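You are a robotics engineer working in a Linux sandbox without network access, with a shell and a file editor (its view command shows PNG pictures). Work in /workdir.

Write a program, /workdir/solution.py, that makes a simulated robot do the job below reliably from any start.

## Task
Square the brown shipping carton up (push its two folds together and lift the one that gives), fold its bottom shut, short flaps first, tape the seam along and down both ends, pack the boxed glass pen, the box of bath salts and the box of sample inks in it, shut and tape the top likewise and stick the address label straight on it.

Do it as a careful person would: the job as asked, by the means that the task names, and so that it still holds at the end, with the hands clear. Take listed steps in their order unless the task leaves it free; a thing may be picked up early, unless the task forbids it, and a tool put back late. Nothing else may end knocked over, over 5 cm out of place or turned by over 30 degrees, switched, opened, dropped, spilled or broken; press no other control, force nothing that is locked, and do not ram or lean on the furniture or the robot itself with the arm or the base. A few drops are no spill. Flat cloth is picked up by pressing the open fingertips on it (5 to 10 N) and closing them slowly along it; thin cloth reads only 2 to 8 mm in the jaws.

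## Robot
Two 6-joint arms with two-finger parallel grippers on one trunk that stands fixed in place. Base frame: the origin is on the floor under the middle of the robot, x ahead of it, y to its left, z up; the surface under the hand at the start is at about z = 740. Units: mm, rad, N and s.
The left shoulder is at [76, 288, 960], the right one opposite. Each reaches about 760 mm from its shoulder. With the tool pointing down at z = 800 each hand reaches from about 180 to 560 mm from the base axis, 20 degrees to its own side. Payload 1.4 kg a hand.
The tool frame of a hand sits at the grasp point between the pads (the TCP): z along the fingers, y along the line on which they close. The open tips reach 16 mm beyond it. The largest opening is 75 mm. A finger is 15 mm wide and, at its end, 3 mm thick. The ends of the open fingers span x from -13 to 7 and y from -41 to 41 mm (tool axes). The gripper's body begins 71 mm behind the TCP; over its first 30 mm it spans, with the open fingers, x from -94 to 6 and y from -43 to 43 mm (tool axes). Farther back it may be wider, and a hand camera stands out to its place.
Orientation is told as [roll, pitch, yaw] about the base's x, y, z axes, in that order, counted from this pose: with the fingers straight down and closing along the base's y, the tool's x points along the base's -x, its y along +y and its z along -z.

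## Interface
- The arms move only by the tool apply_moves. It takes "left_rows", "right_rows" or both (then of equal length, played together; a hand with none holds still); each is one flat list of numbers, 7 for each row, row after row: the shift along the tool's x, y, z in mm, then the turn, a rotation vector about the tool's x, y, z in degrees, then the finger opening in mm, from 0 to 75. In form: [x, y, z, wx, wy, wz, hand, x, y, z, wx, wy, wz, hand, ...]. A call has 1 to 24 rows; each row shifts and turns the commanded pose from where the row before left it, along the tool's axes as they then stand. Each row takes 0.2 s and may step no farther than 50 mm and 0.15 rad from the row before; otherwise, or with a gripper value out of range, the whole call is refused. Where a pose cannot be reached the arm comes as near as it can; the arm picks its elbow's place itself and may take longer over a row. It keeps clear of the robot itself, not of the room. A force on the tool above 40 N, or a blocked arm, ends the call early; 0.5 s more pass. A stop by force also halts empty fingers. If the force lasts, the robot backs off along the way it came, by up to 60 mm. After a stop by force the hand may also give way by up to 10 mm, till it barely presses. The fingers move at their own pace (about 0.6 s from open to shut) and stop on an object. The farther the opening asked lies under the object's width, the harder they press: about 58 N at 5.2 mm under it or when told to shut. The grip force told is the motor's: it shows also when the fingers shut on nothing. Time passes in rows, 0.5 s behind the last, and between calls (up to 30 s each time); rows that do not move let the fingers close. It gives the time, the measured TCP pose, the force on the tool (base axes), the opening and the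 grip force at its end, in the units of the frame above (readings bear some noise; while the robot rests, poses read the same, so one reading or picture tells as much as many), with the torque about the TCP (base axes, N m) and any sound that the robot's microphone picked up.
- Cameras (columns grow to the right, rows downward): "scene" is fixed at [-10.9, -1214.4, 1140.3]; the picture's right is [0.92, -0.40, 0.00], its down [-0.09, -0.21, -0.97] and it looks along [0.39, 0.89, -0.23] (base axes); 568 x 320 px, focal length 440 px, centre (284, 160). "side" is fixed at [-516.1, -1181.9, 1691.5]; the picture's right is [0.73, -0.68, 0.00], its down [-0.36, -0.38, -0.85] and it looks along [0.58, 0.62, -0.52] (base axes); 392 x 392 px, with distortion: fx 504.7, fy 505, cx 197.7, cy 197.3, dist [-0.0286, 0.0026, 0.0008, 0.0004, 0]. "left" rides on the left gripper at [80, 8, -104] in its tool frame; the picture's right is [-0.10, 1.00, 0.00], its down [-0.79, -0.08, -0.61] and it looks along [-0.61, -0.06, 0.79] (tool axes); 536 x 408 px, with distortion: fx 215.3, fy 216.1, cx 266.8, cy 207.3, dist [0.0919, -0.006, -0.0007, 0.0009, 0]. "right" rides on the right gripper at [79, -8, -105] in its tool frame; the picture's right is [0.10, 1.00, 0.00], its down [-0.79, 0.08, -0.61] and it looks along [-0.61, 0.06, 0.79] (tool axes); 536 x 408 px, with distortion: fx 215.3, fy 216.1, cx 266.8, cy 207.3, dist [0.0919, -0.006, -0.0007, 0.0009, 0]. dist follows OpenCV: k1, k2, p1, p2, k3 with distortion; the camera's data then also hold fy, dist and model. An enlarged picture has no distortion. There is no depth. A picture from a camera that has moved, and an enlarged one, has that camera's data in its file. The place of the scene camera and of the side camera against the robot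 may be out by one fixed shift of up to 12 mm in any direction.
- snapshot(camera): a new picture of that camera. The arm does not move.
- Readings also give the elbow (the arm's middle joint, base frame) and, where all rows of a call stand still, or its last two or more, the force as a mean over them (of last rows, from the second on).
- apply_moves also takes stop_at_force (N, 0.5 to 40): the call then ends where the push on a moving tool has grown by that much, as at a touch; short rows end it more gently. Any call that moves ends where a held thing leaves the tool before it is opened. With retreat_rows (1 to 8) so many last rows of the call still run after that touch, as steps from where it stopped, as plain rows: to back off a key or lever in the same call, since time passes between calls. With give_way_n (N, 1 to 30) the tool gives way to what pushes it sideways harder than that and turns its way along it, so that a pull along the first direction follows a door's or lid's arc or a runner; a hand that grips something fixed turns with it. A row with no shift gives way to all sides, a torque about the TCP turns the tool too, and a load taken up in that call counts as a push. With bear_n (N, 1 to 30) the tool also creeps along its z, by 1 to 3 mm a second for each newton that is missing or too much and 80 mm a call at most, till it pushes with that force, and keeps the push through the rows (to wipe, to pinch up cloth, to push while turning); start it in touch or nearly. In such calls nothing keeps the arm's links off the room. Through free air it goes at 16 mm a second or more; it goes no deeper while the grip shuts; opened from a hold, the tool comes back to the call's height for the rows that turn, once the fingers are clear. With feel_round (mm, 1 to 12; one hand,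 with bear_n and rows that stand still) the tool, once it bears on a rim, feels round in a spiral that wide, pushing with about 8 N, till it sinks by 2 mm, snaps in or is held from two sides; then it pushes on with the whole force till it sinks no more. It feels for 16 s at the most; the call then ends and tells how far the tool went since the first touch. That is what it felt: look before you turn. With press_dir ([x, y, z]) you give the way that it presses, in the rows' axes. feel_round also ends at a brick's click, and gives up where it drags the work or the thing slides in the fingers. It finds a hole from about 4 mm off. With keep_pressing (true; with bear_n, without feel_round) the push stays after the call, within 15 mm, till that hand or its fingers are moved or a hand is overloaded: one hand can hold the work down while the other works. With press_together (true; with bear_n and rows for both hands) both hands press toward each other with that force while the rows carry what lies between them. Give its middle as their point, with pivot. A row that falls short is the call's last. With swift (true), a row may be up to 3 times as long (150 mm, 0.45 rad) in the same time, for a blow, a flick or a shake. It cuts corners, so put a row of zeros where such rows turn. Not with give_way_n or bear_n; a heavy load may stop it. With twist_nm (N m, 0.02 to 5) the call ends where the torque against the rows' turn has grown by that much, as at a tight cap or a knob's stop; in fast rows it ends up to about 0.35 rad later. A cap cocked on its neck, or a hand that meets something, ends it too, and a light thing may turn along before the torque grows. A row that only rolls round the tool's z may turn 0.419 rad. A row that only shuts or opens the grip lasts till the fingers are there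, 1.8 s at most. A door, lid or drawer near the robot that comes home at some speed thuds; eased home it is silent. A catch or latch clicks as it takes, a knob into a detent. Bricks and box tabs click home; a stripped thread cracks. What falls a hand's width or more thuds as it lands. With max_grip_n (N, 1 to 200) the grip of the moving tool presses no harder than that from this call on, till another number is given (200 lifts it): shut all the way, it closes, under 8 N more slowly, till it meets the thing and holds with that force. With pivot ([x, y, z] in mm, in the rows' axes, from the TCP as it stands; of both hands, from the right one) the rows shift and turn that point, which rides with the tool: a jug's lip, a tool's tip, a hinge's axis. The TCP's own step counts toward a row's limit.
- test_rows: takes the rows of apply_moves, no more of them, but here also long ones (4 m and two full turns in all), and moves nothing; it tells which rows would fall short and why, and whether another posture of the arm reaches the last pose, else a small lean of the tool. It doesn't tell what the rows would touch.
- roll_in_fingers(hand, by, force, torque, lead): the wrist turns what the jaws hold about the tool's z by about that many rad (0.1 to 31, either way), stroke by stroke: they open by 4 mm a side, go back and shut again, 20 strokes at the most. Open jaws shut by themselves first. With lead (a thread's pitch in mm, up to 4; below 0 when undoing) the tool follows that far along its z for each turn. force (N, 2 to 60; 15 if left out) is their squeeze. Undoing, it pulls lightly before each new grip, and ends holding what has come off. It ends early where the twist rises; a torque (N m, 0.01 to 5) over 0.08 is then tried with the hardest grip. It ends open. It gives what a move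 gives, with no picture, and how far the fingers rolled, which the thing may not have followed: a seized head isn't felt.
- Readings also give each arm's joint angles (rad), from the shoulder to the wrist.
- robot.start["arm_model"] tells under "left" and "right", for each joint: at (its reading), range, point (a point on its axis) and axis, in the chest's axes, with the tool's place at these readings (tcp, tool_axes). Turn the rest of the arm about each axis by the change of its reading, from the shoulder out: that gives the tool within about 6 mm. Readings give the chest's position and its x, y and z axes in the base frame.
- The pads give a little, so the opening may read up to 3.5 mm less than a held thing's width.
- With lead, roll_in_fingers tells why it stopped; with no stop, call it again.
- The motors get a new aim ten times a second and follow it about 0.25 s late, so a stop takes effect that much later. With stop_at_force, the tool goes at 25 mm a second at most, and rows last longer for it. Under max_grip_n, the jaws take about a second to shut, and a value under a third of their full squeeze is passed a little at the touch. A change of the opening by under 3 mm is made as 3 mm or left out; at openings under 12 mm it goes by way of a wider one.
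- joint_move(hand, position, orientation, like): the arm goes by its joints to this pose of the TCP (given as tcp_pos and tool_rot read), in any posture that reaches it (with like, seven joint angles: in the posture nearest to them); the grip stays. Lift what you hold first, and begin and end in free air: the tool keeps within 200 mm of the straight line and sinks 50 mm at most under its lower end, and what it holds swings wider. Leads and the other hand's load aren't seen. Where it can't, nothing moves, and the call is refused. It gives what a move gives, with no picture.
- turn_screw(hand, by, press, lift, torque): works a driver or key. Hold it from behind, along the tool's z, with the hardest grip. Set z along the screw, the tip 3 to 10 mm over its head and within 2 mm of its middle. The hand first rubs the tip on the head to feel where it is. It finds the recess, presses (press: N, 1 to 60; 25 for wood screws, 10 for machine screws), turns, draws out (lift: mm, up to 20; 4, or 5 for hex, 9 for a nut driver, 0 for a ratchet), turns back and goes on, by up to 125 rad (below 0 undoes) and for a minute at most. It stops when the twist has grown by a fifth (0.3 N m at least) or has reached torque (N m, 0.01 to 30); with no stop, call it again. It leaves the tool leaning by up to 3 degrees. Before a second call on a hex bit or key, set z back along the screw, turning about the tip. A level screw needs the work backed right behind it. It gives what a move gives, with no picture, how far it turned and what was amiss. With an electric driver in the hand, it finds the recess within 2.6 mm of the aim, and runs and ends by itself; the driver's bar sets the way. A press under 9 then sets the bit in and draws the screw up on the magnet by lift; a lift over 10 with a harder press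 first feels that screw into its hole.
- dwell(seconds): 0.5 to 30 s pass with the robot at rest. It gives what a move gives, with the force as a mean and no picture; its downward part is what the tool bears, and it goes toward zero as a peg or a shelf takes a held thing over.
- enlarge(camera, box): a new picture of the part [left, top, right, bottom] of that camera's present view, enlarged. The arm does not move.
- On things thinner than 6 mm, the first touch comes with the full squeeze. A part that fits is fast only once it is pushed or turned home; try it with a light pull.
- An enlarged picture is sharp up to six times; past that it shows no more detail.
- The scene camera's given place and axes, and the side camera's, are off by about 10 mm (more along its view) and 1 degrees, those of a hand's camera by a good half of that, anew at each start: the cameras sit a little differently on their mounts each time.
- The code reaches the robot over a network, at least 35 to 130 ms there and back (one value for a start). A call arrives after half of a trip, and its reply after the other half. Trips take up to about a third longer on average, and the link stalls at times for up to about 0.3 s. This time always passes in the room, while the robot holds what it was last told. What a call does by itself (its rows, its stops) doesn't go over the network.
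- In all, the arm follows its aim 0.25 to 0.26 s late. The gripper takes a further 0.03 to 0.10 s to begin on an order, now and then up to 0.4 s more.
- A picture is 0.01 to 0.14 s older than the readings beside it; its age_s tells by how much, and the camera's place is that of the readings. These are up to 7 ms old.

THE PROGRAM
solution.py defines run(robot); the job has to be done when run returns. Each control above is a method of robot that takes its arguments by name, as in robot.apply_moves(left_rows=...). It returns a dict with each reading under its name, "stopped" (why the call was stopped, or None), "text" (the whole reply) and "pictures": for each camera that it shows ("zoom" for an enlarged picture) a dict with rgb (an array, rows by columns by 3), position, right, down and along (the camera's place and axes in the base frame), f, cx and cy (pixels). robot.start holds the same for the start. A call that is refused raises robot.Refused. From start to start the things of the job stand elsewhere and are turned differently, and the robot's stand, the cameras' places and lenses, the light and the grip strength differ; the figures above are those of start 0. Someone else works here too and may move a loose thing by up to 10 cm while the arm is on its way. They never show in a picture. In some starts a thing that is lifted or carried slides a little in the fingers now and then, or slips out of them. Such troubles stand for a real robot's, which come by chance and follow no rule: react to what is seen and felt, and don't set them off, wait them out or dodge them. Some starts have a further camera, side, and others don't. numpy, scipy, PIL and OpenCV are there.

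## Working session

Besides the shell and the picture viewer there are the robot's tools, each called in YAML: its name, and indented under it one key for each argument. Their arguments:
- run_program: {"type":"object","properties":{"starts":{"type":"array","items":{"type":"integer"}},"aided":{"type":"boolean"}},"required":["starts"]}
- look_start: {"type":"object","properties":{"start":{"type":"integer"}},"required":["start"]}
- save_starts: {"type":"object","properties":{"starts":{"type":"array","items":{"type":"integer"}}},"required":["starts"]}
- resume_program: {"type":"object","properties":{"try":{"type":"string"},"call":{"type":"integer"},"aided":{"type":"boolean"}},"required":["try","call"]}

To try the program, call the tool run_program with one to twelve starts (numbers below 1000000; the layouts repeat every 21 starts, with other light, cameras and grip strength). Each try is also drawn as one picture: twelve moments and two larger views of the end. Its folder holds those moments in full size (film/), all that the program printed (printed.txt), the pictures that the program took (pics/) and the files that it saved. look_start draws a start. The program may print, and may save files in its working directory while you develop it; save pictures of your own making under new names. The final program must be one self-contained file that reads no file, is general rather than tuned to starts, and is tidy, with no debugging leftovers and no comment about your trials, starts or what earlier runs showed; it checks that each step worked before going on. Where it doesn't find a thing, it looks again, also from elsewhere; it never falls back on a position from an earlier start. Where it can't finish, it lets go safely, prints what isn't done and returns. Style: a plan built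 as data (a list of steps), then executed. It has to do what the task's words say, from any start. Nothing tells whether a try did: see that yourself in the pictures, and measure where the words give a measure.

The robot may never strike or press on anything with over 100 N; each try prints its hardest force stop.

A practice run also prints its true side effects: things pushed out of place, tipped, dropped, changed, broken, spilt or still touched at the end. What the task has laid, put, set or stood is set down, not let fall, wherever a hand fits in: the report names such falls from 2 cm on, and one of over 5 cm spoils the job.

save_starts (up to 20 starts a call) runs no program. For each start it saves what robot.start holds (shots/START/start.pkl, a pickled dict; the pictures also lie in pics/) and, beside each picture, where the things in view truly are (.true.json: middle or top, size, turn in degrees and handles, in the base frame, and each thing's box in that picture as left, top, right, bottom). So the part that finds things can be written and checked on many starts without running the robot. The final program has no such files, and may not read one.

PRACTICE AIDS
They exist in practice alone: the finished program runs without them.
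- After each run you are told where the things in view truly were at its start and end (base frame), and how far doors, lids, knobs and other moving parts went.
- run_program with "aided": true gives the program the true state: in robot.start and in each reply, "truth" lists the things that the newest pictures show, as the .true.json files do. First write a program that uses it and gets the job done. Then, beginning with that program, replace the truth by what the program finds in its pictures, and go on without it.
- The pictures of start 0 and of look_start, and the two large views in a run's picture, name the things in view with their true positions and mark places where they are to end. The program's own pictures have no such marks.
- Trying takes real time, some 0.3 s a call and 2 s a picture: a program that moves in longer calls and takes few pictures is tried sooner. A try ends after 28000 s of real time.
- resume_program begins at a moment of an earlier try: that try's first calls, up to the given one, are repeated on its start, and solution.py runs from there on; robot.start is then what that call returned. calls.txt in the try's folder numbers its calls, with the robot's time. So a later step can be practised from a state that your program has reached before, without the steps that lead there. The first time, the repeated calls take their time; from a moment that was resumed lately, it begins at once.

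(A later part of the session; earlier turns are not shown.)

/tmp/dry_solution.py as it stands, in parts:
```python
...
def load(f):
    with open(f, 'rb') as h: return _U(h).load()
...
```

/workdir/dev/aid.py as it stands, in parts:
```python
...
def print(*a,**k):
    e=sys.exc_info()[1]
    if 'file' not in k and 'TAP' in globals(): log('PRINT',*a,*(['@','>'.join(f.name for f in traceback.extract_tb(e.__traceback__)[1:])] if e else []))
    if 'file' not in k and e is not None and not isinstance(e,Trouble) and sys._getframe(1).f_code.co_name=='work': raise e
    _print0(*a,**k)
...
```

```bash
cd /workdir && sed -n 1,175p src/rig.py; awk '$1>=257 && $1<=270' runs/076_start6/trace.txt | cut -c1-200 | head -7;  awk '$1>=262 && $1<=270' runs/079_start6/trace.txt | cut -c1-200
```

```text
# ----------------------------------------------------------------------------------------------------------------------
# Moving and looking
# ----------------------------------------------------------------------------------------------------------------------

TRUNK = [Box(pose(), [-200, -420, 740], [164, 420, 885]), Box(pose(), [-120, -55, 800], [0, 55, 1800])]
PARKED = {"left": np.array([0.12, -0.3, 1.95, 1.15, 1.57, 0]), "right": np.array([-0.4, -0.2, 1.9, 1.2, 1.57, 0])}
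JOINT_WEIGHTS = np.array([1.0, 1, 0.8, 0.5, 0.4, 0.25])
Way = namedtuple("Way", "poses qs picks cost")


def joint_line(a, b, step=0.04):
    return np.linspace(a, b, 2 + int(np.abs(b - a).max() / step))[1:]


def between(ours, theirs):
    """For rows of two sets of balls, how near they come to each other."""
    (a, a_radii), (b, b_radii) = ours, theirs
    squares = (a ** 2).sum(-1)[:, :, None] + (b ** 2).sum(-1)[:, None] - 2 * a @ b.transpose(0, 2, 1)
    return (np.sqrt(np.maximum(squares, 0)) - a_radii[:, None] - b_radii).min(axis=(1, 2))


class Rig:
    """Both arms, their cameras and the things that they must keep clear of."""

    def __init__(self, robot):
        self.robot = robot
        self.left, self.right = self.arms = [Arm(name, robot.start) for name in HANDS]
        self.obstacles, self.heard = {}, ""
        self.squeeze = 0.0                                        # mm by which plans may cut into their safety margins
        self.wariness = 0.0                                       # mm that the robot's guard has wanted between the arms beyond them
        self.random = np.random.default_rng(0)

    def other(self, arm):
        return self.right if arm is self.left else self.left

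    def besides(self, *names):
        """The boxes of all obstacles but these."""
        return [box for name, boxes in self.obstacles.items() if name not in names for box in boxes]

    @contextmanager
    def without(self, *names, **instead):
        """For planning, lets these obstacles be gone for a while, and others be there instead."""
        obstacles, self.obstacles = self.obstacles, {name: boxes for name, boxes in self.obstacles.items() if name not in names} | instead
        try:
            yield
        finally:
            self.obstacles = obstacles

    def call(self, name, **arguments):
        try:
            reply = getattr(self.robot, name)(**arguments)
        except self.robot.Refused as refusal:
            raise Trouble(f"the robot refused {name}: {refusal}") from refusal
        self.heard += " ".join(re.findall(r"heard:.*", reply["text"]))
        if "left_tcp_pos" in reply:
            for arm in self.arms:
                arm.read(reply)
        return reply

    def look(self, arm, at=None, span=None):
        """A picture of the hand's camera, or one enlarged to so many mm around a point."""
        if at is None:
            picture = Picture(self.call("snapshot", camera=arm.name)["pictures"][arm.name])
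        else:
            seen = apply(inv(arm.tool @ arm.camera), at)
            (u, v), half = arm.lens.project(seen)[0], np.clip(arm.lens.focal[0] * span / 2 / seen[2], 34, 200)
            u, v = np.clip(u, 1.3 * half, arm.lens.width - 1.3 * half), np.clip(v, half, arm.lens.height - half)
            box = [int(k) for k in (u - 1.3 * half, v - half, u + 1.3 * half, v + half)]
            picture = Picture(self.call("enlarge", camera=arm.name, box=box)["pictures"]["zoom"])
        return self.placed(arm, picture)

    def watch(self, arm, points, distances, elevations=(35, 80), bearings=(-180, 180)):
        """A picture of these points, from a free posture that shows them well.

        Distances, elevations and bearings are the ranges in which the camera may be, from the points' middle."""
        middle, other = np.mean(points, axis=0), self.other(arm)
        far, up, about, roll, above = self.random.uniform(*np.transpose([distances, elevations, bearings, (-180, 180), (5, 28)]), (3000, 5)).T
        eyes = middle + far[:, None] * (spun(Z, np.radians(about)) @ spun(Y, -np.radians(up)))[..., 0]
        tools = arm.aimed(eyes, middle, roll, above)
        qs, slack = arm.chain.inverse(tools)
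        qs, cameras = qs[slack > 0.05], tools[slack > 0.05] @ arm.camera
        seen = (points - cameras[:, None, :3, 3]) @ cameras[:, :3, :3]
        lens = arm.lens
        lens.hidden = arm.own_mask(lens)
        shown = lens.clear(lens.project(seen.reshape(-1, 3))).reshape(seen.shape[:2]) & (seen[..., 2] > 15)
        centres, radii = other.balls(other.goal)
        balls = (centres - cameras[:, None, :3, 3]) @ cameras[:, :3, :3]
        shown &= ((balls ** 2).sum(axis=2)[:, None] - np.maximum(unit(seen) @ balls.swapaxes(1, 2), 0) ** 2 > radii ** 2).all(axis=2)
        costs = np.linalg.norm((qs - arm.goal) * JOINT_WEIGHTS, axis=1) - 10 * shown.mean(axis=1) + far[slack > 0.05] / 300
        qs = qs[np.argsort(costs)[:150]]
        for q in qs[self.clearance(arm, qs) > 25][:3] if len(qs) else ():
            try:
                self.travel(arm, q)
                return self.look(arm)
            except Trouble:
                continue
        return self.look(arm)

    def placed(self, arm, picture):
        picture.arm, picture.bent, picture.tool = arm, arm.bent, arm.tool
        picture.frame, other = picture.tool @ arm.camera, self.other(arm)
        ours, theirs = (np.column_stack([centres[0], radii]) for centres, radii in (arm.balls(arm.q), other.balls(other.q)))
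        picture.cover(arm.own_mask(picture), np.vstack([ours[:9], theirs]))
        grey = picture.find_grey()
        picture.grey = arm.grey = arm.grey if grey is None else grey
        return picture

    def play(self, paths, pushes=None, **options):
        """Moves arms through rows of joint angles, together. Tells whether they went all the way."""
        count, pushes = max(len(path) for path in paths.values()), pushes or {}
        rows, states = {arm: [] for arm in paths}, {arm: [(arm.sent, arm.goal, arm.push)] for arm in paths}
        for k in range(count):
            aims = {}
            for arm, path in paths.items():
                q = path[min(k, len(path) - 1)]
                arm.way = np.where(np.abs(q - arm.goal) > 1e-3, np.sign(q - arm.goal), arm.way)
                if arm in pushes:
                    arm.push = pushes[arm][min(k, len(pushes[arm]) - 1)]
                arm.goal, aims[arm] = q, arm.aim(q)
            parts = 1 + int(max(max(np.divide(gap(arm.sent, aims[arm]), (49, 8.4))) for arm in paths))
            for arm in paths:
                start = arm.sent
                for part in range(parts):
                    aim = blend(start, aims[arm], (part + 1) / parts)
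                    step, arm.sent = inv(arm.sent) @ aim, aim
                    rows[arm].append([*step[:3, 3], *np.degrees(logm(step[:3, :3])), arm.grip])
                    states[arm].append((arm.sent, arm.goal, arm.push))
        for done in range(0, len(next(iter(rows.values()))), 24):
            batch = {arm.name + "_rows": np.ravel(rows[arm][done:done + 24]).tolist() for arm in paths}
            reply = self.call("apply_moves", **batch, **options)
            cut_short = reply["stopped"] or "out of reach" in reply["text"]
            if cut_short:
                self.take_stock(reply, {arm: states[arm][done:] for arm in paths})
            if any(arm.has_lost_load() for arm in paths):
                raise Trouble("a hand has lost what it held")
            if cut_short:
                return False
        return True

    def take_stock(self, reply, states):
        """Works out what the arms are commanded to after a call that has ended early. The states are those between its rows."""
        shortfalls = re.findall(r"(left|right) hand out of reach\D*(\d+).*?short by ([\d.]+) mm and ([\d.]+) rad", reply["text"])
        self.wariness += 6 * ("other arm" in reply["text"])
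        for arm in states:
            arm.resume()
            arm.adrift = True
            for hand, row, distance, angle in () if reply["stopped"] else sorted(shortfalls, key=lambda fall: fall[0] == arm.name)[-1:]:
                (before, _, _), (after, _, _) = states[arm][int(row) - 1:int(row) + 1]
                missing = np.dot([float(distance), np.degrees(float(angle))], [1, 5]) / (np.dot(gap(before, after), [1, 5]) + 1e-6)
                arm.sent = blend(after, before, min(missing, 1) * (hand == arm.name))

    def align(self, arm):
        """In free air, commands the arm's pose outright, so that the steps of further rows start from a known one."""
        angles = Rotation.from_matrix(arm.sent[:3, :3] @ DOWN.T).as_euler("xyz")
        with suppress(Trouble):
            self.call("joint_move", hand=arm.name, position=arm.sent[:3, 3].tolist(), orientation=angles.tolist(), like=np.insert(arm.angles, 2, 0).tolist())
            arm.adrift = False

    def settle(self, *arms, within=2.0, at=TIP, rounds=3):
        """Corrects the aims until the tools have come to where they are wanted. Tells whether nothing is in their way."""
        def miss(arm):
            return max(np.linalg.norm(arm.lag(at)), gap(arm.tool, arm.target)[1] / 0.7)

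        for _ in range(rounds):
            before = {arm: (miss(arm), arm.lead) for arm in arms if miss(arm) > within}
            if not before:
                break
            for arm in before:
                error = arm.goal - arm.q
                error[np.abs(error) < 1e-3] = 0
                arm.lead = np.clip(arm.lead + 0.9 * error, -0.35, 0.35)
                arm.way = np.where(error != 0, np.sign(error), arm.way)
            self.play({arm: [arm.goal] for arm in before})
            if any(miss(arm) > max(5, 0.7 * was) for arm, (was, _) in before.items()):
                for arm, (_, lead) in before.items():
257 498s +1.3 fold>go_to>fingers | l [ 376  -21 1029] e[-1.2  0.5 -0.8] 0.3d L0.0 F[-1  1 -2] w0 | r [ 396 -306  993] e[ 1.8 -0.6 -1.4] 0.4d L0.0 F[ 3 -2  0] w0 
258 502s +1.8 go_to>gather>travel | l [493 -92 986] e[ 0.1  2.3 -0.9] 0.6d L0.0 F[-12   5  -1] w0 
259 506s +1.8 go_to>gather>travel | r [ 345 -215  988] e[ 0.8 -0.3  1.9] 0.3d L0.0 F[ 2 -3  1] w0 
260 507s +0.5 fold>go_to>settle | l [494 -94 989] e[1.3 0.1 2. ] 0.5d L0.6 F[-2  0  1] w0 | r [ 345 -216  987] e[ 0.8 -1.2 -0. ] 0.2d L0.5 F[ 2 -1  2] w0 
261 508s +0.4 fold>go_to>settle | l [492 -93 988] e[-0.8  0.6  1.2] 0.3d L0.3 F[-1  0  0] w0 | r [ 344 -215  986] e[-0.1  0.1 -0.6] 0.2d L0.5 F[ 2 -2  2] w0 
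262 509s +0.4 fold>go_to>settle | l [493 -94 986] e[ 0.6 -0.2 -1. ] 0.2d L0.8 F[-4  1  0] w0 
263 0s +0.6 _note>_look_saved>look | l [493 -94 986] e[ 0.6 -0.2 -1. ] 0.2d L0.8 F[-4  1  0] w0 
262 0s +0.6 look><lambda>>_ | r [ 396 -261 1045] e[-0.7 -0.5  1.2] 0.4d L0.0 F[ 3 -1  2] w0 
263 506s +1.6 fingers><lambda>>_ | l [ 341  -18 1024] e[-1.5  1.7 -2.9] 0.6d L0.0 F[0 0 1] w0 | r [ 395 -260 1044] e[-2.   0.  -0.3] 0.3d L0.0 F[ 2 -2  2] w0 
264 510s +1.9 travel><lambda>>_ | r [ 348 -217  985] e[ 2.3 -0.9 -1.4] 0.8d L0.0 F[ 0 -2  2] w0 
265 513s +1.4 travel><lambda>>_ | l [491 -93 912] e[-1.3  1.4  0.7] 0.2d L0.0 F[-10   4   1] w0 
266 514s +0.4 settle><lambda>>_ | l [493 -94 912] e[0.7 0.8 0.9] 0.3d L1.2 F[-13   4   2] w0 | r [ 346 -216  988] e[-0.1 -0.2  1.4] 0.5d L0.7 F[ 3 -2  0] w0 
267 515s +0.5 settle><lambda>>_ | l [492 -95 911] e[-0.4 -0.   0.2] 0.2d L0.7 F[10 -3 -2] w0 | r [ 347 -215  987] e[ 0.4  0.7 -0.1] 0.3d L0.4 F[-2  0  1] w0 
268 516s +0.6 straight><lambda>>_ | l [ 481 -104  900] e[ -0.7   0.1 -10.7] 1.1d L0.7 F[ 5  0 -2] w0 | r [ 356 -206  987] e[-0.3  0.9 -0.3] 0.4d L0.4 F[-5 -1 -2] w0 
269 517s +1.0 straight><lambda>>_ | l [ 482 -104  904] e[ 0.1 -0.3 -6.7] 1.1d L0.7 F[-1  0 -1] w0 | r [ 356 -206  986] e[-0.2  0.9 -0.8] 0.5d L0.4 F[-3  0 -1] w0 
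270 518s +1.2 straight><lambda>>_ | l [ 478 -107  905] e[-3.2 -3.1 -5.9] 1.0d L0.7 F[13 -3 -3] w0 | r [ 363 -204  985] e[ 1.3 -1.5 -1.4] 0.7d L0.4 F[-3 -1  0] w0 
```

```bash
cd /workdir && ls -t tools | head -20; ls -t exp | head; cat dev/aid.py | cut -c1-210; sed -n 175,215p src/rig.py
```

```text
dry.py
ck.py
flapcases.py
looks.py
dr.sh
lg.sh
held.py
sites.py
tapemap.py
lib.py
sub.py
data.py
log.sh
maps.py
stiff.py
calib2.py
finger.npy
finger.py
calib1.py
mont.py
x.py
fr.py
r.py
fr5.py
fr4.py
fr3.py
fr2.py
tum.py
fric.py
probe.py
# ---- development: logging, checkpoints, truth as a safety net ----
RESUME=None; STOP_AFTER=None; AID=True; JOB=None; PEEK=False
TK={'pen':'pen','bath salts':'bath_salts','inks':'sample_inks','tape gun':'red_tape_gun','label':'address_label'}
def carton_of(t):
    if 'c' in t: return flat(*t['c']['centre'][:2],t['c']['yaw'])
    w=t.get('c_back_wall') or t['c_right_wall']; yaw=heading(-np.array(w['axis']))-90
    T=flat(*w['pivot'][:2],yaw); return T@pose([-265 if 'c_back_wall' in t else -115,0,0])
def aided(): return bool(TAP.truth) and not globals().get('DRY') and hasattr(JOB,'G')
def tframe(th,like=None):
    t=TAP.truth.get(TK[th.name])
    if t is None: return None
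    f=JOB.G@pose(t['centre'],rot(Z,t['yaw']+90*(th.name=='label')))
    if like is not None and th.name!='tape gun' and f[:3,0]@like[:3,0]<0: f=nudged(f,[0,0,180])
    return f
def brief(c): return f"{c.site.round(1).tolist()} up{c.frame[2,2]:.2f} c{c.corner:.1f} "+' '.join(str([int(round(c.flaps[w,e])) for w in WALLS]).replace(' ','') for e in (-1,1))
def _note(self,tag,*more):
    if globals().get('DRY'): return
    rig=JOB.rig; t=TAP.truth.get('address_label')
    log('  .',tag,*[np.round(np.array(m,float),1).tolist() for m in more],*[f"{a.name[0]}{apply(a.tool,TIP)-apply(a.target,TIP)}" for a in rig.arms],'|',brief(truth_carton(G=JOB.G)) if aided() else '',
        *([t['centre'],t['yaw'],t['tilt'],t['foot_top_z']] if t and isinstance(self,Labelling) else []))
    if PEEK and tag in ('arrived','label taken','laid','pinned','dabbed','lowered'):
        for a in rig.arms: rig.look(a)
for _c in (Handling,Taping,Packing,Labelling,Job): _c.note=_note
def record(kind,**d):
    os.makedirs('cases',exist_ok=True); dump(dict(kind=kind,G=getattr(JOB,'G',None),truth=TAP.truth,others={k:v for k,v in JOB.rig.obstacles.items()},table=JOB.sight.table,**d),f'cases/{TAP.n:04d}_{kind}.pkl')
def wrap_method(cls,name):
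    def deco(f):
        real=getattr(cls,name); setattr(cls,name,lambda self,*a,**k: f(real,self,*a,**k))
    return deco
@wrap_method(Sight,'measure')
def _(real,self,guesses,flaps=()):
    n=len(LOOKS); t0=time.process_time()
    try: c=real(self,guesses,flaps)
    except Trouble: c=None
    t=truth_carton(G=JOB.G) if aided() else None
    record('carton',looks=LOOKS[n:],guesses=guesses,flaps=flaps,found=c,true=t)
    log('  seen',c and brief(c),f'cpu{time.process_time()-t0:.0f}')
    if t is not None:
        ok=c is not None and c.up==t.up and np.abs(c.site-t.site).max()<8 and abs(c.corner-t.corner)<4 and max(abs(c.flaps[k]-t.flaps[k]) for k in t.flaps)<8
        log('  true',brief(t),'' if ok else 'BAD')
        if c is None and AID and t.misfit<3: log('  AID'); c=t.at(t.site) if abs(t.frame[2,2]-t.up)<.02 else t
    if c is None: raise Trouble('the carton is not found')
    return c
def _against_truth(self,thing,what):
    f=tframe(thing,thing.frame) if aided() else None
    if f is None: return log('  '+what,thing.name,thing.frame[:2,3],round(heading(thing.frame[:,0])))
    d=inv(f)@thing.frame; bad=np.linalg.norm(d[:2,3])>9 or abs(heading(d[:,0]))>6
    log('  '+what,thing.name,thing.frame[:2,3],round(heading(thing.frame[:,0])),'err',d[:3,3],round(heading(d[:,0]),1),'tilt',TAP.truth[TK[thing.name]]['tilt'],'BAD'*int(bad))
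@wrap_method(Sight,'search')
def _(real,self,thing,pictures=()):
    n=len(LOOKS); before=thing.frame
    try: real(self,thing,pictures)
    except Trouble:
        log('  search FAILED',thing.name)
        if not (aided() and AID): raise
        f=tframe(thing); self.place(thing,thing.lying(*f[:2,3],heading(f[:,0])))
    record('search',looks=[p.n for p in pictures]+LOOKS[n:],name=thing.name,before=before,found=thing.frame); _against_truth(self,thing,'search')
@wrap_method(Sight,'relook')
def _(real,self,arm,thing):
    n=len(LOOKS); before=thing.frame; r=real(self,arm,thing)
    record('relook',looks=LOOKS[n:n+1],name=thing.name,before=before,found=thing.frame); _against_truth(self,thing,f'relook {int(r)}'); return r
@wrap_method(Sight,'grasp_of')
def _(real,self,arm,thing):
    n=len(LOOKS); g=real(self,arm,thing); old=thing.grasp if thing.seen_grasp is None else thing.seen_grasp; record('grasp',looks=LOOKS[n:],name=thing.name,before=old,found=g)
    t=TAP.truth.get(TK[thing.name]) if aided() else None; d=None if g is None else inv(g)@old
    log('  grasp0' if thing.seen_grasp is None else '  grasp',thing.name,*(['unseen'] if g is None else [d[:3,3],np.degrees(logm(d[:3,:3]))]),'w',arm.width,*(['true-old',apply(JOB.G,t['centre'])-(arm.tool@inv(t
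    return g
@wrap_method(Sight,'taped')
def _(real,self,carton):
    n=len(LOOKS); r=real(self,carton); record('taped',looks=LOOKS[n:],carton=carton,found=r); log('  taped',r); return r
@wrap_method(Sight,'inside')
def _(real,self,arm,thing,carton):
    n=len(LOOKS); r=real(self,arm,thing,carton); record('inside',looks=LOOKS[n:],carton=carton,name=thing.name,before=thing.frame,found=r)
    f=tframe(thing) if aided() else None
    if f is None: log('  inside',thing.name,r); return r
    d=inv(floor_of(truth_carton(G=JOB.G)))@f; log('  inside',thing.name,r,d[:3,3],round(wrap(heading(d[:,0]),180)),TAP.truth[TK[thing.name]]['tilt'])
    return r
@wrap_method(Job,'survey')
def _(real,self):
    self.G=self.calibration.carton@inv(carton_of(TAP.truth)) if TAP.truth else np.eye(4)
    log('  calib',self.calibration.place,*[a.errors[:11] for a in self.rig.arms]); real(self)
    log('  table',self.sight.table[:2,3],round(heading(self.sight.table[:,0]),1),'board',self.rig.obstacles['room'][0].frame[:2,3])
@wrap_method(Job,'choose_sites')
def _(real,self):
    real(self); log('  sites',{k:v.tolist() for k,v in self.sites.items()},self.slants,{k:v.tolist() for k,v in self.stands.items()},self.landings[TOP])
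@wrap_method(Job,'labelled')
def _(real,self):
    r=real(self)
    if self.label_laid: log('  labelled',r,TAP.truth.get('address_label'))
    return r
_print0=print
def print(*a,**k):
    e=sys.exc_info()[1]
    if 'file' not in k and 'TAP' in globals(): log('PRINT',*a,*(['@','>'.join(f.name for f in traceback.extract_tb(e.__traceback__)[1:])] if e else []))
    if 'file' not in k and e is not None and not isinstance(e,Trouble) and sys._getframe(1).f_code.co_name=='work': raise e
    _print0(*a,**k)
_work0=work
BEGUN=[None]; PATIENCE=520
@wrap_method(Rig,'call')
def _(real,self,*a,**k):
    r=real(self,*a,**k); BEGUN[0]=BEGUN[0] or TAP.time
    if TAP.time-BEGUN[0]>PATIENCE: log('IMPATIENT'); raise StopIteration
    return r
def work(job,step):
    k=(PLAN+TIDYING).index(step); log('STEP',k,step.name); BEGUN[:]=[TAP.time or None]; t0=time.process_time(); ok=_work0(job,step)
    log('  end',ok,f'cpu{time.process_time()-t0:.0f}'); job.next=k+1
    if k>=2: job.calibration.views=[]
    if ok and k>=2 and not globals().get('DRY'): checkpoint(job,f's{k+1}')
    if (not ok and STOP_ON_FAIL) or k==STOP_AFTER: raise StopIteration
    return ok
STOP_ON_FAIL=True
_run0=run; _Job0=Job.__init__
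def run(robot):
    global JOB
    job=begin(robot,RESUME)
    for steps in (PLAN,TIDYING): steps[:]=[s._replace(do=getattr(Job,s.do.__name__),done=getattr(Job,s.done.__name__)) for s in steps]
    def init(self,robot):
        global JOB
        JOB=self
        if job: self.slants={}; self.stands={}; self.landings={}; self.attempt=0; vars(self).update(vars(job)); vars(self.carrying).setdefault('lost',[])
        else: _Job0(self,robot)
    Job.__init__=init
    if job:
        _w=globals()['work']; globals()['work']=lambda j,s: (PLAN+TIDYING).index(s)<job.next or _w(j,s)
    try: _run0(TAP)
    except StopIteration: print('stopped after step',JOB.next-1)
    except Exception: print(traceback.format_exc()[-900:])
                for arm, (_, lead) in before.items():
                    arm.lead = lead
                return False
        return True

    def fingers(self, openings, **options):
        """Opens or shuts fingers, and waits till they are at rest."""
        for arm, opening in openings.items():
            arm.grip = float(opening)
        for _ in range(3):
            before = {arm: arm.width for arm in openings}
            self.play({arm: [arm.goal] * 3 for arm in openings}, **options)
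            if all(min(abs(arm.width - arm.grip), 4 * abs(arm.width - before[arm])) < 3 for arm in openings):
                break

    def straight(self, goals, thrusts=None, step=25.0, degrees=6.0, rows=1, at=TIP, **options):
        """Moves tools together along straight lines, each to a pose or through a list of poses.

        Thrusts are the forces with which the point "at" of a tool shall push when it gets to these poses."""
        point = {arm: pose(at[arm] if isinstance(at, dict) else at) for arm in goals}
        keys = {arm: np.array([arm.target, *np.reshape(poses, (-1, 4, 4))]) @ point[arm] for arm, poses in goals.items()}
        count = len(next(iter(keys.values()))) - 1
        marks = [k + (part + 1) / parts for k in range(count)
                 for parts in [max(rows, *(len(line(poses[k:k + 2], step, degrees)) for poses in keys.values()))]
                 for part in range(parts)]
        paths, pushes = {}, {}
        for arm, poses in keys.items():
            legs = [int(np.ceil(mark)) - 1 for mark in marks]
            paths[arm] = arm.follow([blend(poses[k], poses[k + 1], mark - k) for k, mark in zip(legs, marks)] @ inv(point[arm]))
            if paths[arm] is None:
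                raise Trouble(f"the {arm.name} arm cannot follow its way")
            forces = np.vstack([arm.thrust, np.broadcast_to((thrusts or {}).get(arm, np.zeros(3)), (count, 3))])
            pushes[arm] = [arm.bend_for(q, forces[k] + (mark - k) * (forces[k + 1] - forces[k]), point[arm][:3, 3])
                           for q, k, mark in zip(paths[arm], legs, marks)]
            arm.thrust = forces[-1]
        if not self.play(paths, pushes, **options):
            raise Trouble("a move has been stopped short")

    def clearance(self, arm, qs, ignore=(), grip=None, other=None, touched=(), thrust=None):
        """For rows of joint angles, how near the arm and its load come to anything.
```

```bash
cd /workdir && cat exp/fr.py | cut -c1-200; cat exp/x.py; sed -n 215,330p src/rig.py | grep -n "def " ; grep -n "def travel" -A32 src/rig.py; cat build.sh
```

```text
def run(robot):
    begin(robot); rig=Rig(TAP); rig.obstacles['unseen']=UNSEEN; rng=np.random.default_rng(1); out=[]
    for k in range(7):
        for arm in rig.arms:
            for _ in range(400):
                T=pose([rng.uniform(300,480),arm.side*rng.uniform(130,330),rng.uniform(900,1020)],rot(Z,rng.uniform(-60,60))@rot(X,rng.uniform(-50,50))@rot(Y,rng.uniform(-30,20))@DOWN)
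                (q,),(sl,)=arm.chain.inverse(T)
                if sl>.15 and rig.clearance(arm,q)[0]>60: break
            rig.travel(arm,q); out.append((arm.name,k,'travel',arm.goal,arm.way,arm.goal-arm.q))
        s=rng.choice([-1,1],6)
        for d in (3,-3,1,-1,-1):
            rig.play({a:[a.goal+np.radians(d)*s*f for f in (.5,1)] for a in rig.arms})
            for a in rig.arms: out.append((a.name,k,d,a.goal,a.way,a.goal-a.q))
    pickle.dump(out,open('fr.pkl','wb'))
RESUME='076_start6/ck_0241*'; STOP_AFTER=13
28:    def plan(self, arm, layers, costs=0.0, links=None, touched=None, others=None, room=5.0, **scene):
64:    def choose(self, arm, ways, costs=0.0, **options):
68:    def plan_both(self, wishes):
81:    def route(self, arm, goal, ignore=(), margin=22.0):
88:        def free(a, b):
93:        def grow(tree, towards, reach):
104:        def branch(tree):
344:    def travel(self, arm, goal, ignore=(), pace=1.0):
345-        """Takes the arm through free air to a pose or to joint angles."""
346-        if np.ndim(goal) == 2:
347-            (goal,), (slack,) = arm.chain.inverse(goal)
348-            if slack < -0.03:
349-                raise Trouble(f"a pose is out of the {arm.name} arm's reach")
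350-        for _ in range(3):
351-            way = self.route(arm, goal, ignore)
352-            if way is None:
353-                break
354-            tools = arm.chain.motions(np.vstack([arm.goal, way]))[:, 5] @ arm.chain.tool
355-            lengths = [max(np.divide(gap(a, b), (38, 6.8))) for a, b in zip(tools, tools[1:])]
356-            lengths = np.maximum(lengths, np.abs(np.diff(np.vstack([arm.goal, way]), axis=0)).max(axis=1) / 0.16) / pace
357-            marks = np.r_[0, np.cumsum(lengths)]
358-            stops = np.linspace(0, marks[-1], 2 + int(marks[-1]))[1:]
359-            rows = np.column_stack([np.interp(stops, marks, column) for column in np.vstack([arm.goal, way]).T])
360-            arm.relax()
361-            if self.play({arm: rows}):
362-                if arm.adrift:
363-                    self.align(arm)
364-                return
365-            self.withdraw(arm)
366-        raise Trouble(f"the {arm.name} arm finds no free way")
367-
368-    def park(self, arm):
369-        """Takes an arm out of the way."""
370-        if np.abs(arm.goal - PARKED[arm.name]).max() > 0.1:
371-            self.travel(arm, PARKED[arm.name])
372-
373-    def gather(self, goals):
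374-        """Takes the arms to their joint angles, first the one that the other leaves more room for."""
375-        def room(arm):
376-            return between(arm.balls(joint_line(arm.goal, goals[arm])), self.other(arm).balls(self.other(arm).goal)).min()
#!/bin/bash
# build.sh [extra files...]: sources + harness + extras -> solution.py ; no extras = final program
cd /workdir
python3 - "$@" <<'P'
import sys,re
parts=[open('src/'+f).read().strip('\n') for f in open('src/ORDER').read().split()]
if len(sys.argv)>1: parts+=[open(f).read().strip('\n') for f in ['dev/harness.py']+sys.argv[1:]]
s='\n\n\n'.join(parts)+'\n'
if len(sys.argv)==1: s=re.sub(r'\n *self\.note\(.*','',s)
compile(s,'solution.py','exec'); open(__import__('os').environ.get('OUT','solution.py'),'w').write(s)
P
```

```bash
cd /workdir && ls runs/*/fr.pkl; python3 - <<'P'
import pickle,glob,numpy as np
np.set_printoptions(precision=2,suppress=True,linewidth=170)
R=[];Wy=[]
for f in glob.glob('runs/*/fr.pkl'):
    out=pickle.load(open(f,'rb'))
    for name in('left','right'):
        for k in range(7):
            s=[o for o in out if o[0]==name and o[1]==k]
            R.append([np.degrees(o[5]) for o in s]); Wy.append([o[4] for o in s])
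R=np.array(R);Wy=np.array(Wy);print(R.shape)
m=(R*Wy)[:,1:].mean((0,1)); print('mean along way',m); 
for i,n in enumerate(['travel',3,-3,1,-1,-1]): print(n,'along',(R*Wy)[:,i].mean(0),'mean',R[:,i].mean(0),'sd',(R[:,i]-Wy[:,i]*(R*Wy)[:,i].mean(0)).std(0))
Z=R-Wy*(R*Wy).mean(0)
for a,b in((1,2),(2,3),(3,4),(4,5),(3,5),(1,3)):
    print(a,b,'slope',(Z[:,a]*Z[:,b]).sum(0)/(Z[:,a]**2).sum(0))
P
```

```text
runs/077_start0/fr.pkl
runs/077_start5/fr.pkl
runs/077_start6/fr.pkl
(42, 6, 6)
mean along way [ 0.07 -0.01  0.08  0.15  0.04  0.04]
travel along [ 0.05 -0.03  0.1   0.15  0.    0.08] mean [ 0.02 -0.04 -0.01 -0.09  0.01  0.03] sd [0.16 0.23 0.24 0.29 0.2  0.21]
3 along [ 0.09 -0.03  0.17  0.23  0.02  0.11] mean [ 0.03 -0.06 -0.12  0.06 -0.02  0.  ] sd [0.16 0.19 0.28 0.27 0.17 0.26]
-3 along [0.07 0.   0.03 0.18 0.01 0.01] mean [ 0.04 -0.06 -0.01 -0.06 -0.01  0.01] sd [0.14 0.19 0.27 0.29 0.16 0.24]
1 along [0.08 0.06 0.18 0.14 0.03 0.01] mean [ 0.07 -0.1  -0.13  0.04  0.04  0.04] sd [0.13 0.26 0.25 0.17 0.15 0.19]
-1 along [0.06 0.01 0.02 0.05 0.05 0.02] mean [ 0.02 -0.06 -0.06  0.01 -0.01 -0.02] sd [0.12 0.21 0.24 0.25 0.18 0.18]
-1 along [ 0.06 -0.07  0.02  0.14  0.08  0.07] mean [ 0.04 -0.1   0.01 -0.06 -0.01 -0.  ] sd [0.12 0.19 0.22 0.2  0.16 0.19]
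1 2 slope [0.38 0.07 0.32 0.25 0.13 0.27]
2 3 slope [0.45 0.18 0.35 0.12 0.14 0.33]
3 4 slope [0.17 0.04 0.28 0.54 0.14 0.27]
4 5 slope [0.28 0.51 0.27 0.38 0.43 0.33]
3 5 slope [0.16 0.19 0.13 0.27 0.2  0.34]
1 3 slope [0.24 0.6  0.54 0.19 0.19 0.12]
```

```bash
cd /workdir && grep -n "\.lead\|settle(" src/*.py | grep -v "^src/rig\|^src/arm" | cut -c1-170; cat src/taping.py
```

```text
src/carrying.py:58:            rig.settle(arm)
src/carrying.py:70:        if rig.settle(arm):
src/carrying.py:72:            rig.settle(arm, within=1.5)
src/carrying.py:110:        rig.settle(arm)
src/carrying.py:148:        rig.settle(arm)
src/handling.py:131:        self.rig.settle(*ways, within=1.2)
src/handling.py:192:                rig.settle(rig.right, within=0.6)
src/label.py:57:        if not rig.settle(left, within=1.2):
src/label.py:76:        rig.settle(left, within=1.2)
src/packing.py:52:        rig.settle(arm)
src/packing.py:55:        if not rig.settle(arm):
src/taping.py:90:        rig.settle(right, at=apply(inv(grasp), ROLLER))
# ----------------------------------------------------------------------------------------------------------------------
# Taping a seam
# ----------------------------------------------------------------------------------------------------------------------

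ROLLER, ROLLER_RADIUS = np.array([142, -49.5, 0]), 12.0
WALL_REACH, TAIL = LENGTH / 2 + BOARD + ROLLER_RADIUS, 44.0
DRAG = 2.5                                                        # N with which the running tape holds the gun back
Strip = namedtuple("Strip", "seam grasp start hold brace slopes")


def gun_at(seam, along_it, above, slope):
    """The gun's frame with its roller's axle at a place by the seam and its handle raised by a slope in degrees."""
    turned = seam[:3, :3] @ axes(-Y, X) @ rot(Z, -slope)
    return pose(apply(seam, [along_it, 0, above]) - turned @ ROLLER, turned)


def blade_reach(slope):
    """Where along the seam the roller is when the gun leans on the left wall with its blade."""
    return -LENGTH / 2 - BOARD - max(ROLLER_RADIUS, 25.5 * np.sin(np.radians(slope)) - 10 * np.cos(np.radians(slope)))


STATIONS = [(WALL_REACH + 30, -TAIL), (WALL_REACH, -TAIL), (WALL_REACH, 0), (100, 12), (50, 12),
            (0, 12), (-50, 12), (-100, 12), (-WALL_REACH, 0), (-WALL_REACH, -TAIL), (blade_reach(50), -TAIL)]


class Taping:
    """The right hand draws the gun up the right wall, along the seam and down the left wall; the left holds the carton."""

    def __init__(self, rig, hands):
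        self.rig, self.hands = rig, hands

    def plan(self, shut, grasp):
        """How to tape this carton with the gun in this grasp, or None."""
        rig, seam = self.rig, seam_of(shut)
        scene = dict(ignore=("carton", "table"), touched=[shut.boxes()] * 5, thrust=-15 * Z)
        slopes = np.arange(0, 91, 10)
        layers = [[gun_at(seam, *station, slope) @ grasp for slope in slopes] for station in STATIONS]
        costs, best = np.zeros((len(STATIONS), len(slopes))), None
        costs[:3, :-1] = costs[3, :-3] = costs[10, slopes != 50] = np.inf
        for finish in slopes[2:5]:
            costs[7:10] = np.where(slopes == finish, 0, np.inf)
            gun = rig.plan(rig.right, layers, costs, np.abs(slopes[:, None] - slopes) <= 30, ignore=("carton", "arm"), grip=22)
            if gun is None:
                continue
            for spot in ([-40, 0, 0], [-50, 30, 0], [-50, 62, 0]):
                points = apply(seam, spot) + np.outer([25, 0, 0, 0, 0], Z)
                with rig.right.supposing(push=rig.right.bend_for(gun.qs[7], -5 * Z - DRAG * seam[:3, 0], apply(inv(grasp), ROLLER))):
                    brace = rig.plan(rig.left, **fingertip_layers(points, np.tile(Z, (5, 1)), 52), **scene, others=gun.qs[[7, 7, 8, 9, 10]], grip=0)
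                if brace and (best is None or gun.cost + brace.cost + spot[1] / 10 < best[0]):
                    best = gun.cost + brace.cost + spot[1] / 10, gun, brace
        if best is None:
            return None
        _, gun, brace = best
        turns, links, leans = paired_turns([0, 180], np.arange(-56, 57, 8))
        faces = np.array([seam @ pose([-55, 0, above], axes(-Y, X)) for above in (60, 30, 0, 0, 28)])
        hold = rig.plan(rig.left, faces[:, None] @ touching(0 * Y, Y, turns), ((np.abs(leans) - 40) / 25) ** 2, links, **scene,
                        others=gun.qs[[0, 0, 2, 4, 4]], grip=75)
        return hold and Strip(seam, grasp, gun.qs[0], hold, brace, slopes[gun.picks])

    def roll(self, seam, grasp, keys, **options):
        """Takes the roller through places, each with the gun's slope and its push along the seam and upward.

        Gives where the roller has got to, by the seam."""
        arm, at = self.rig.right, apply(inv(grasp), ROLLER)
        self.rig.straight({arm: [gun_at(seam, *key[:3]) @ grasp for key in keys]},
                          {arm: [seam[:3, :3] @ [key[3], 0, key[4]] for key in keys]}, at=at, **{"step": 8, **options})
        self.note("roller", keys[-1], apply(inv(seam) @ arm.tool, at))
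        return apply(inv(seam) @ arm.tool, at)

    def stick(self, roll, along_it, above, slope):
        """Presses the roller on a wall until tape is heard to come off the roll. Gives the push that it took."""
        for push in -np.sign(along_it) * np.array([5, 6.5, 8]):
            self.rig.heard = ""
            roll([(along_it, above, slope, push, 0), (along_it, above - 8 * np.sign(push), slope, push, 0)], rows=4)
            if "rip" in self.rig.heard:
                return push
        raise Trouble("the tape does not stick")

    def tape(self, strip, shut):
        rig, (seam, grasp, _, hold, brace, slopes) = self.rig, strip
        left, right, lengthwise = rig.left, rig.right, seam[:3, 0]
        roll = partial(self.roll, seam, grasp)
        self.hands.expect(shut)
        self.hands.go_to({left: hold}, {left: 75})
        rig.straight({left: [hold.poses[1], blend(hold.poses[1], hold.poses[2], 0.5), hold.poses[2]]}, {left: np.outer([-2, -8, -14], Z)}, rows=4)
        self.hands.place_carton(shut)
        rig.fingers({left: 44})

        roll([(WALL_REACH + 8, -TAIL - 8, 90, 0, 0)])
        rig.settle(right, at=apply(inv(grasp), ROLLER))
        rig.straight({left: hold.poses[2]}, {left: -15 * Z + 2.5 * lengthwise}, rows=2)
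        roll([(WALL_REACH, -TAIL - 8, 90, 0, 0)], rows=3)
        push = self.stick(roll, WALL_REACH, -TAIL - 8, 90)
        roll([(WALL_REACH, -10, 90, push, 0)], step=5)
        for above in (-4, 0, 4, 8, 12):
            if roll([(WALL_REACH, above, 90, push, 0)], rows=2)[0] < WALL_REACH - 11:
                break
        on_top = [(*station, slope, -DRAG, -6) for station, slope in zip(STATIONS[3:8], slopes[3:8])]
        roll(on_top[:2], rows=4)
        rig.straight({left: hold.poses[3:]}, rows=3)
        rig.park(left)
        roll(on_top[2:])

        slope = slopes[9]
        self.hands.go_to({left: brace})
        rig.straight({left: brace.poses[[1, 1]]}, {left: [0 * Z, -15 * Z - 2 * lengthwise]}, rows=4)
        self.note("braced")
        if not any(roll([(along_it, 12, slope, -0.7 * DRAG, -4.5)], rows=2)[2] < 3 for along_it in range(-108, -160, -5)):
            raise Trouble("the roller does not go over the carton's edge")
        push = self.stick(roll, -WALL_REACH, -8, slope)
        roll([(-WALL_REACH, -TAIL - 4, slope, push, 0)], step=5)
        rig.heard = ""
        for slope in (46, 52, 58):
            roll([(blade_reach(slope), -TAIL - 4, slope, 3, 0)], degrees=3)
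            if "snap" in rig.heard:
                break
        roll([(blade_reach(slope) - 8, -TAIL - 4, slope, 0, 0)], rows=3)
        rig.straight({left: brace.poses[[1, 0]]}, rows=3)
        rig.park(left)
        for off in (40, 80, 130):
            if "snap" not in rig.heard:
                roll([(-WALL_REACH - off, -TAIL - 4, 72, 0, 0)], degrees=4)
        rig.straight({right: shifted(right.target, 70 * Z - 25 * lengthwise)})
```

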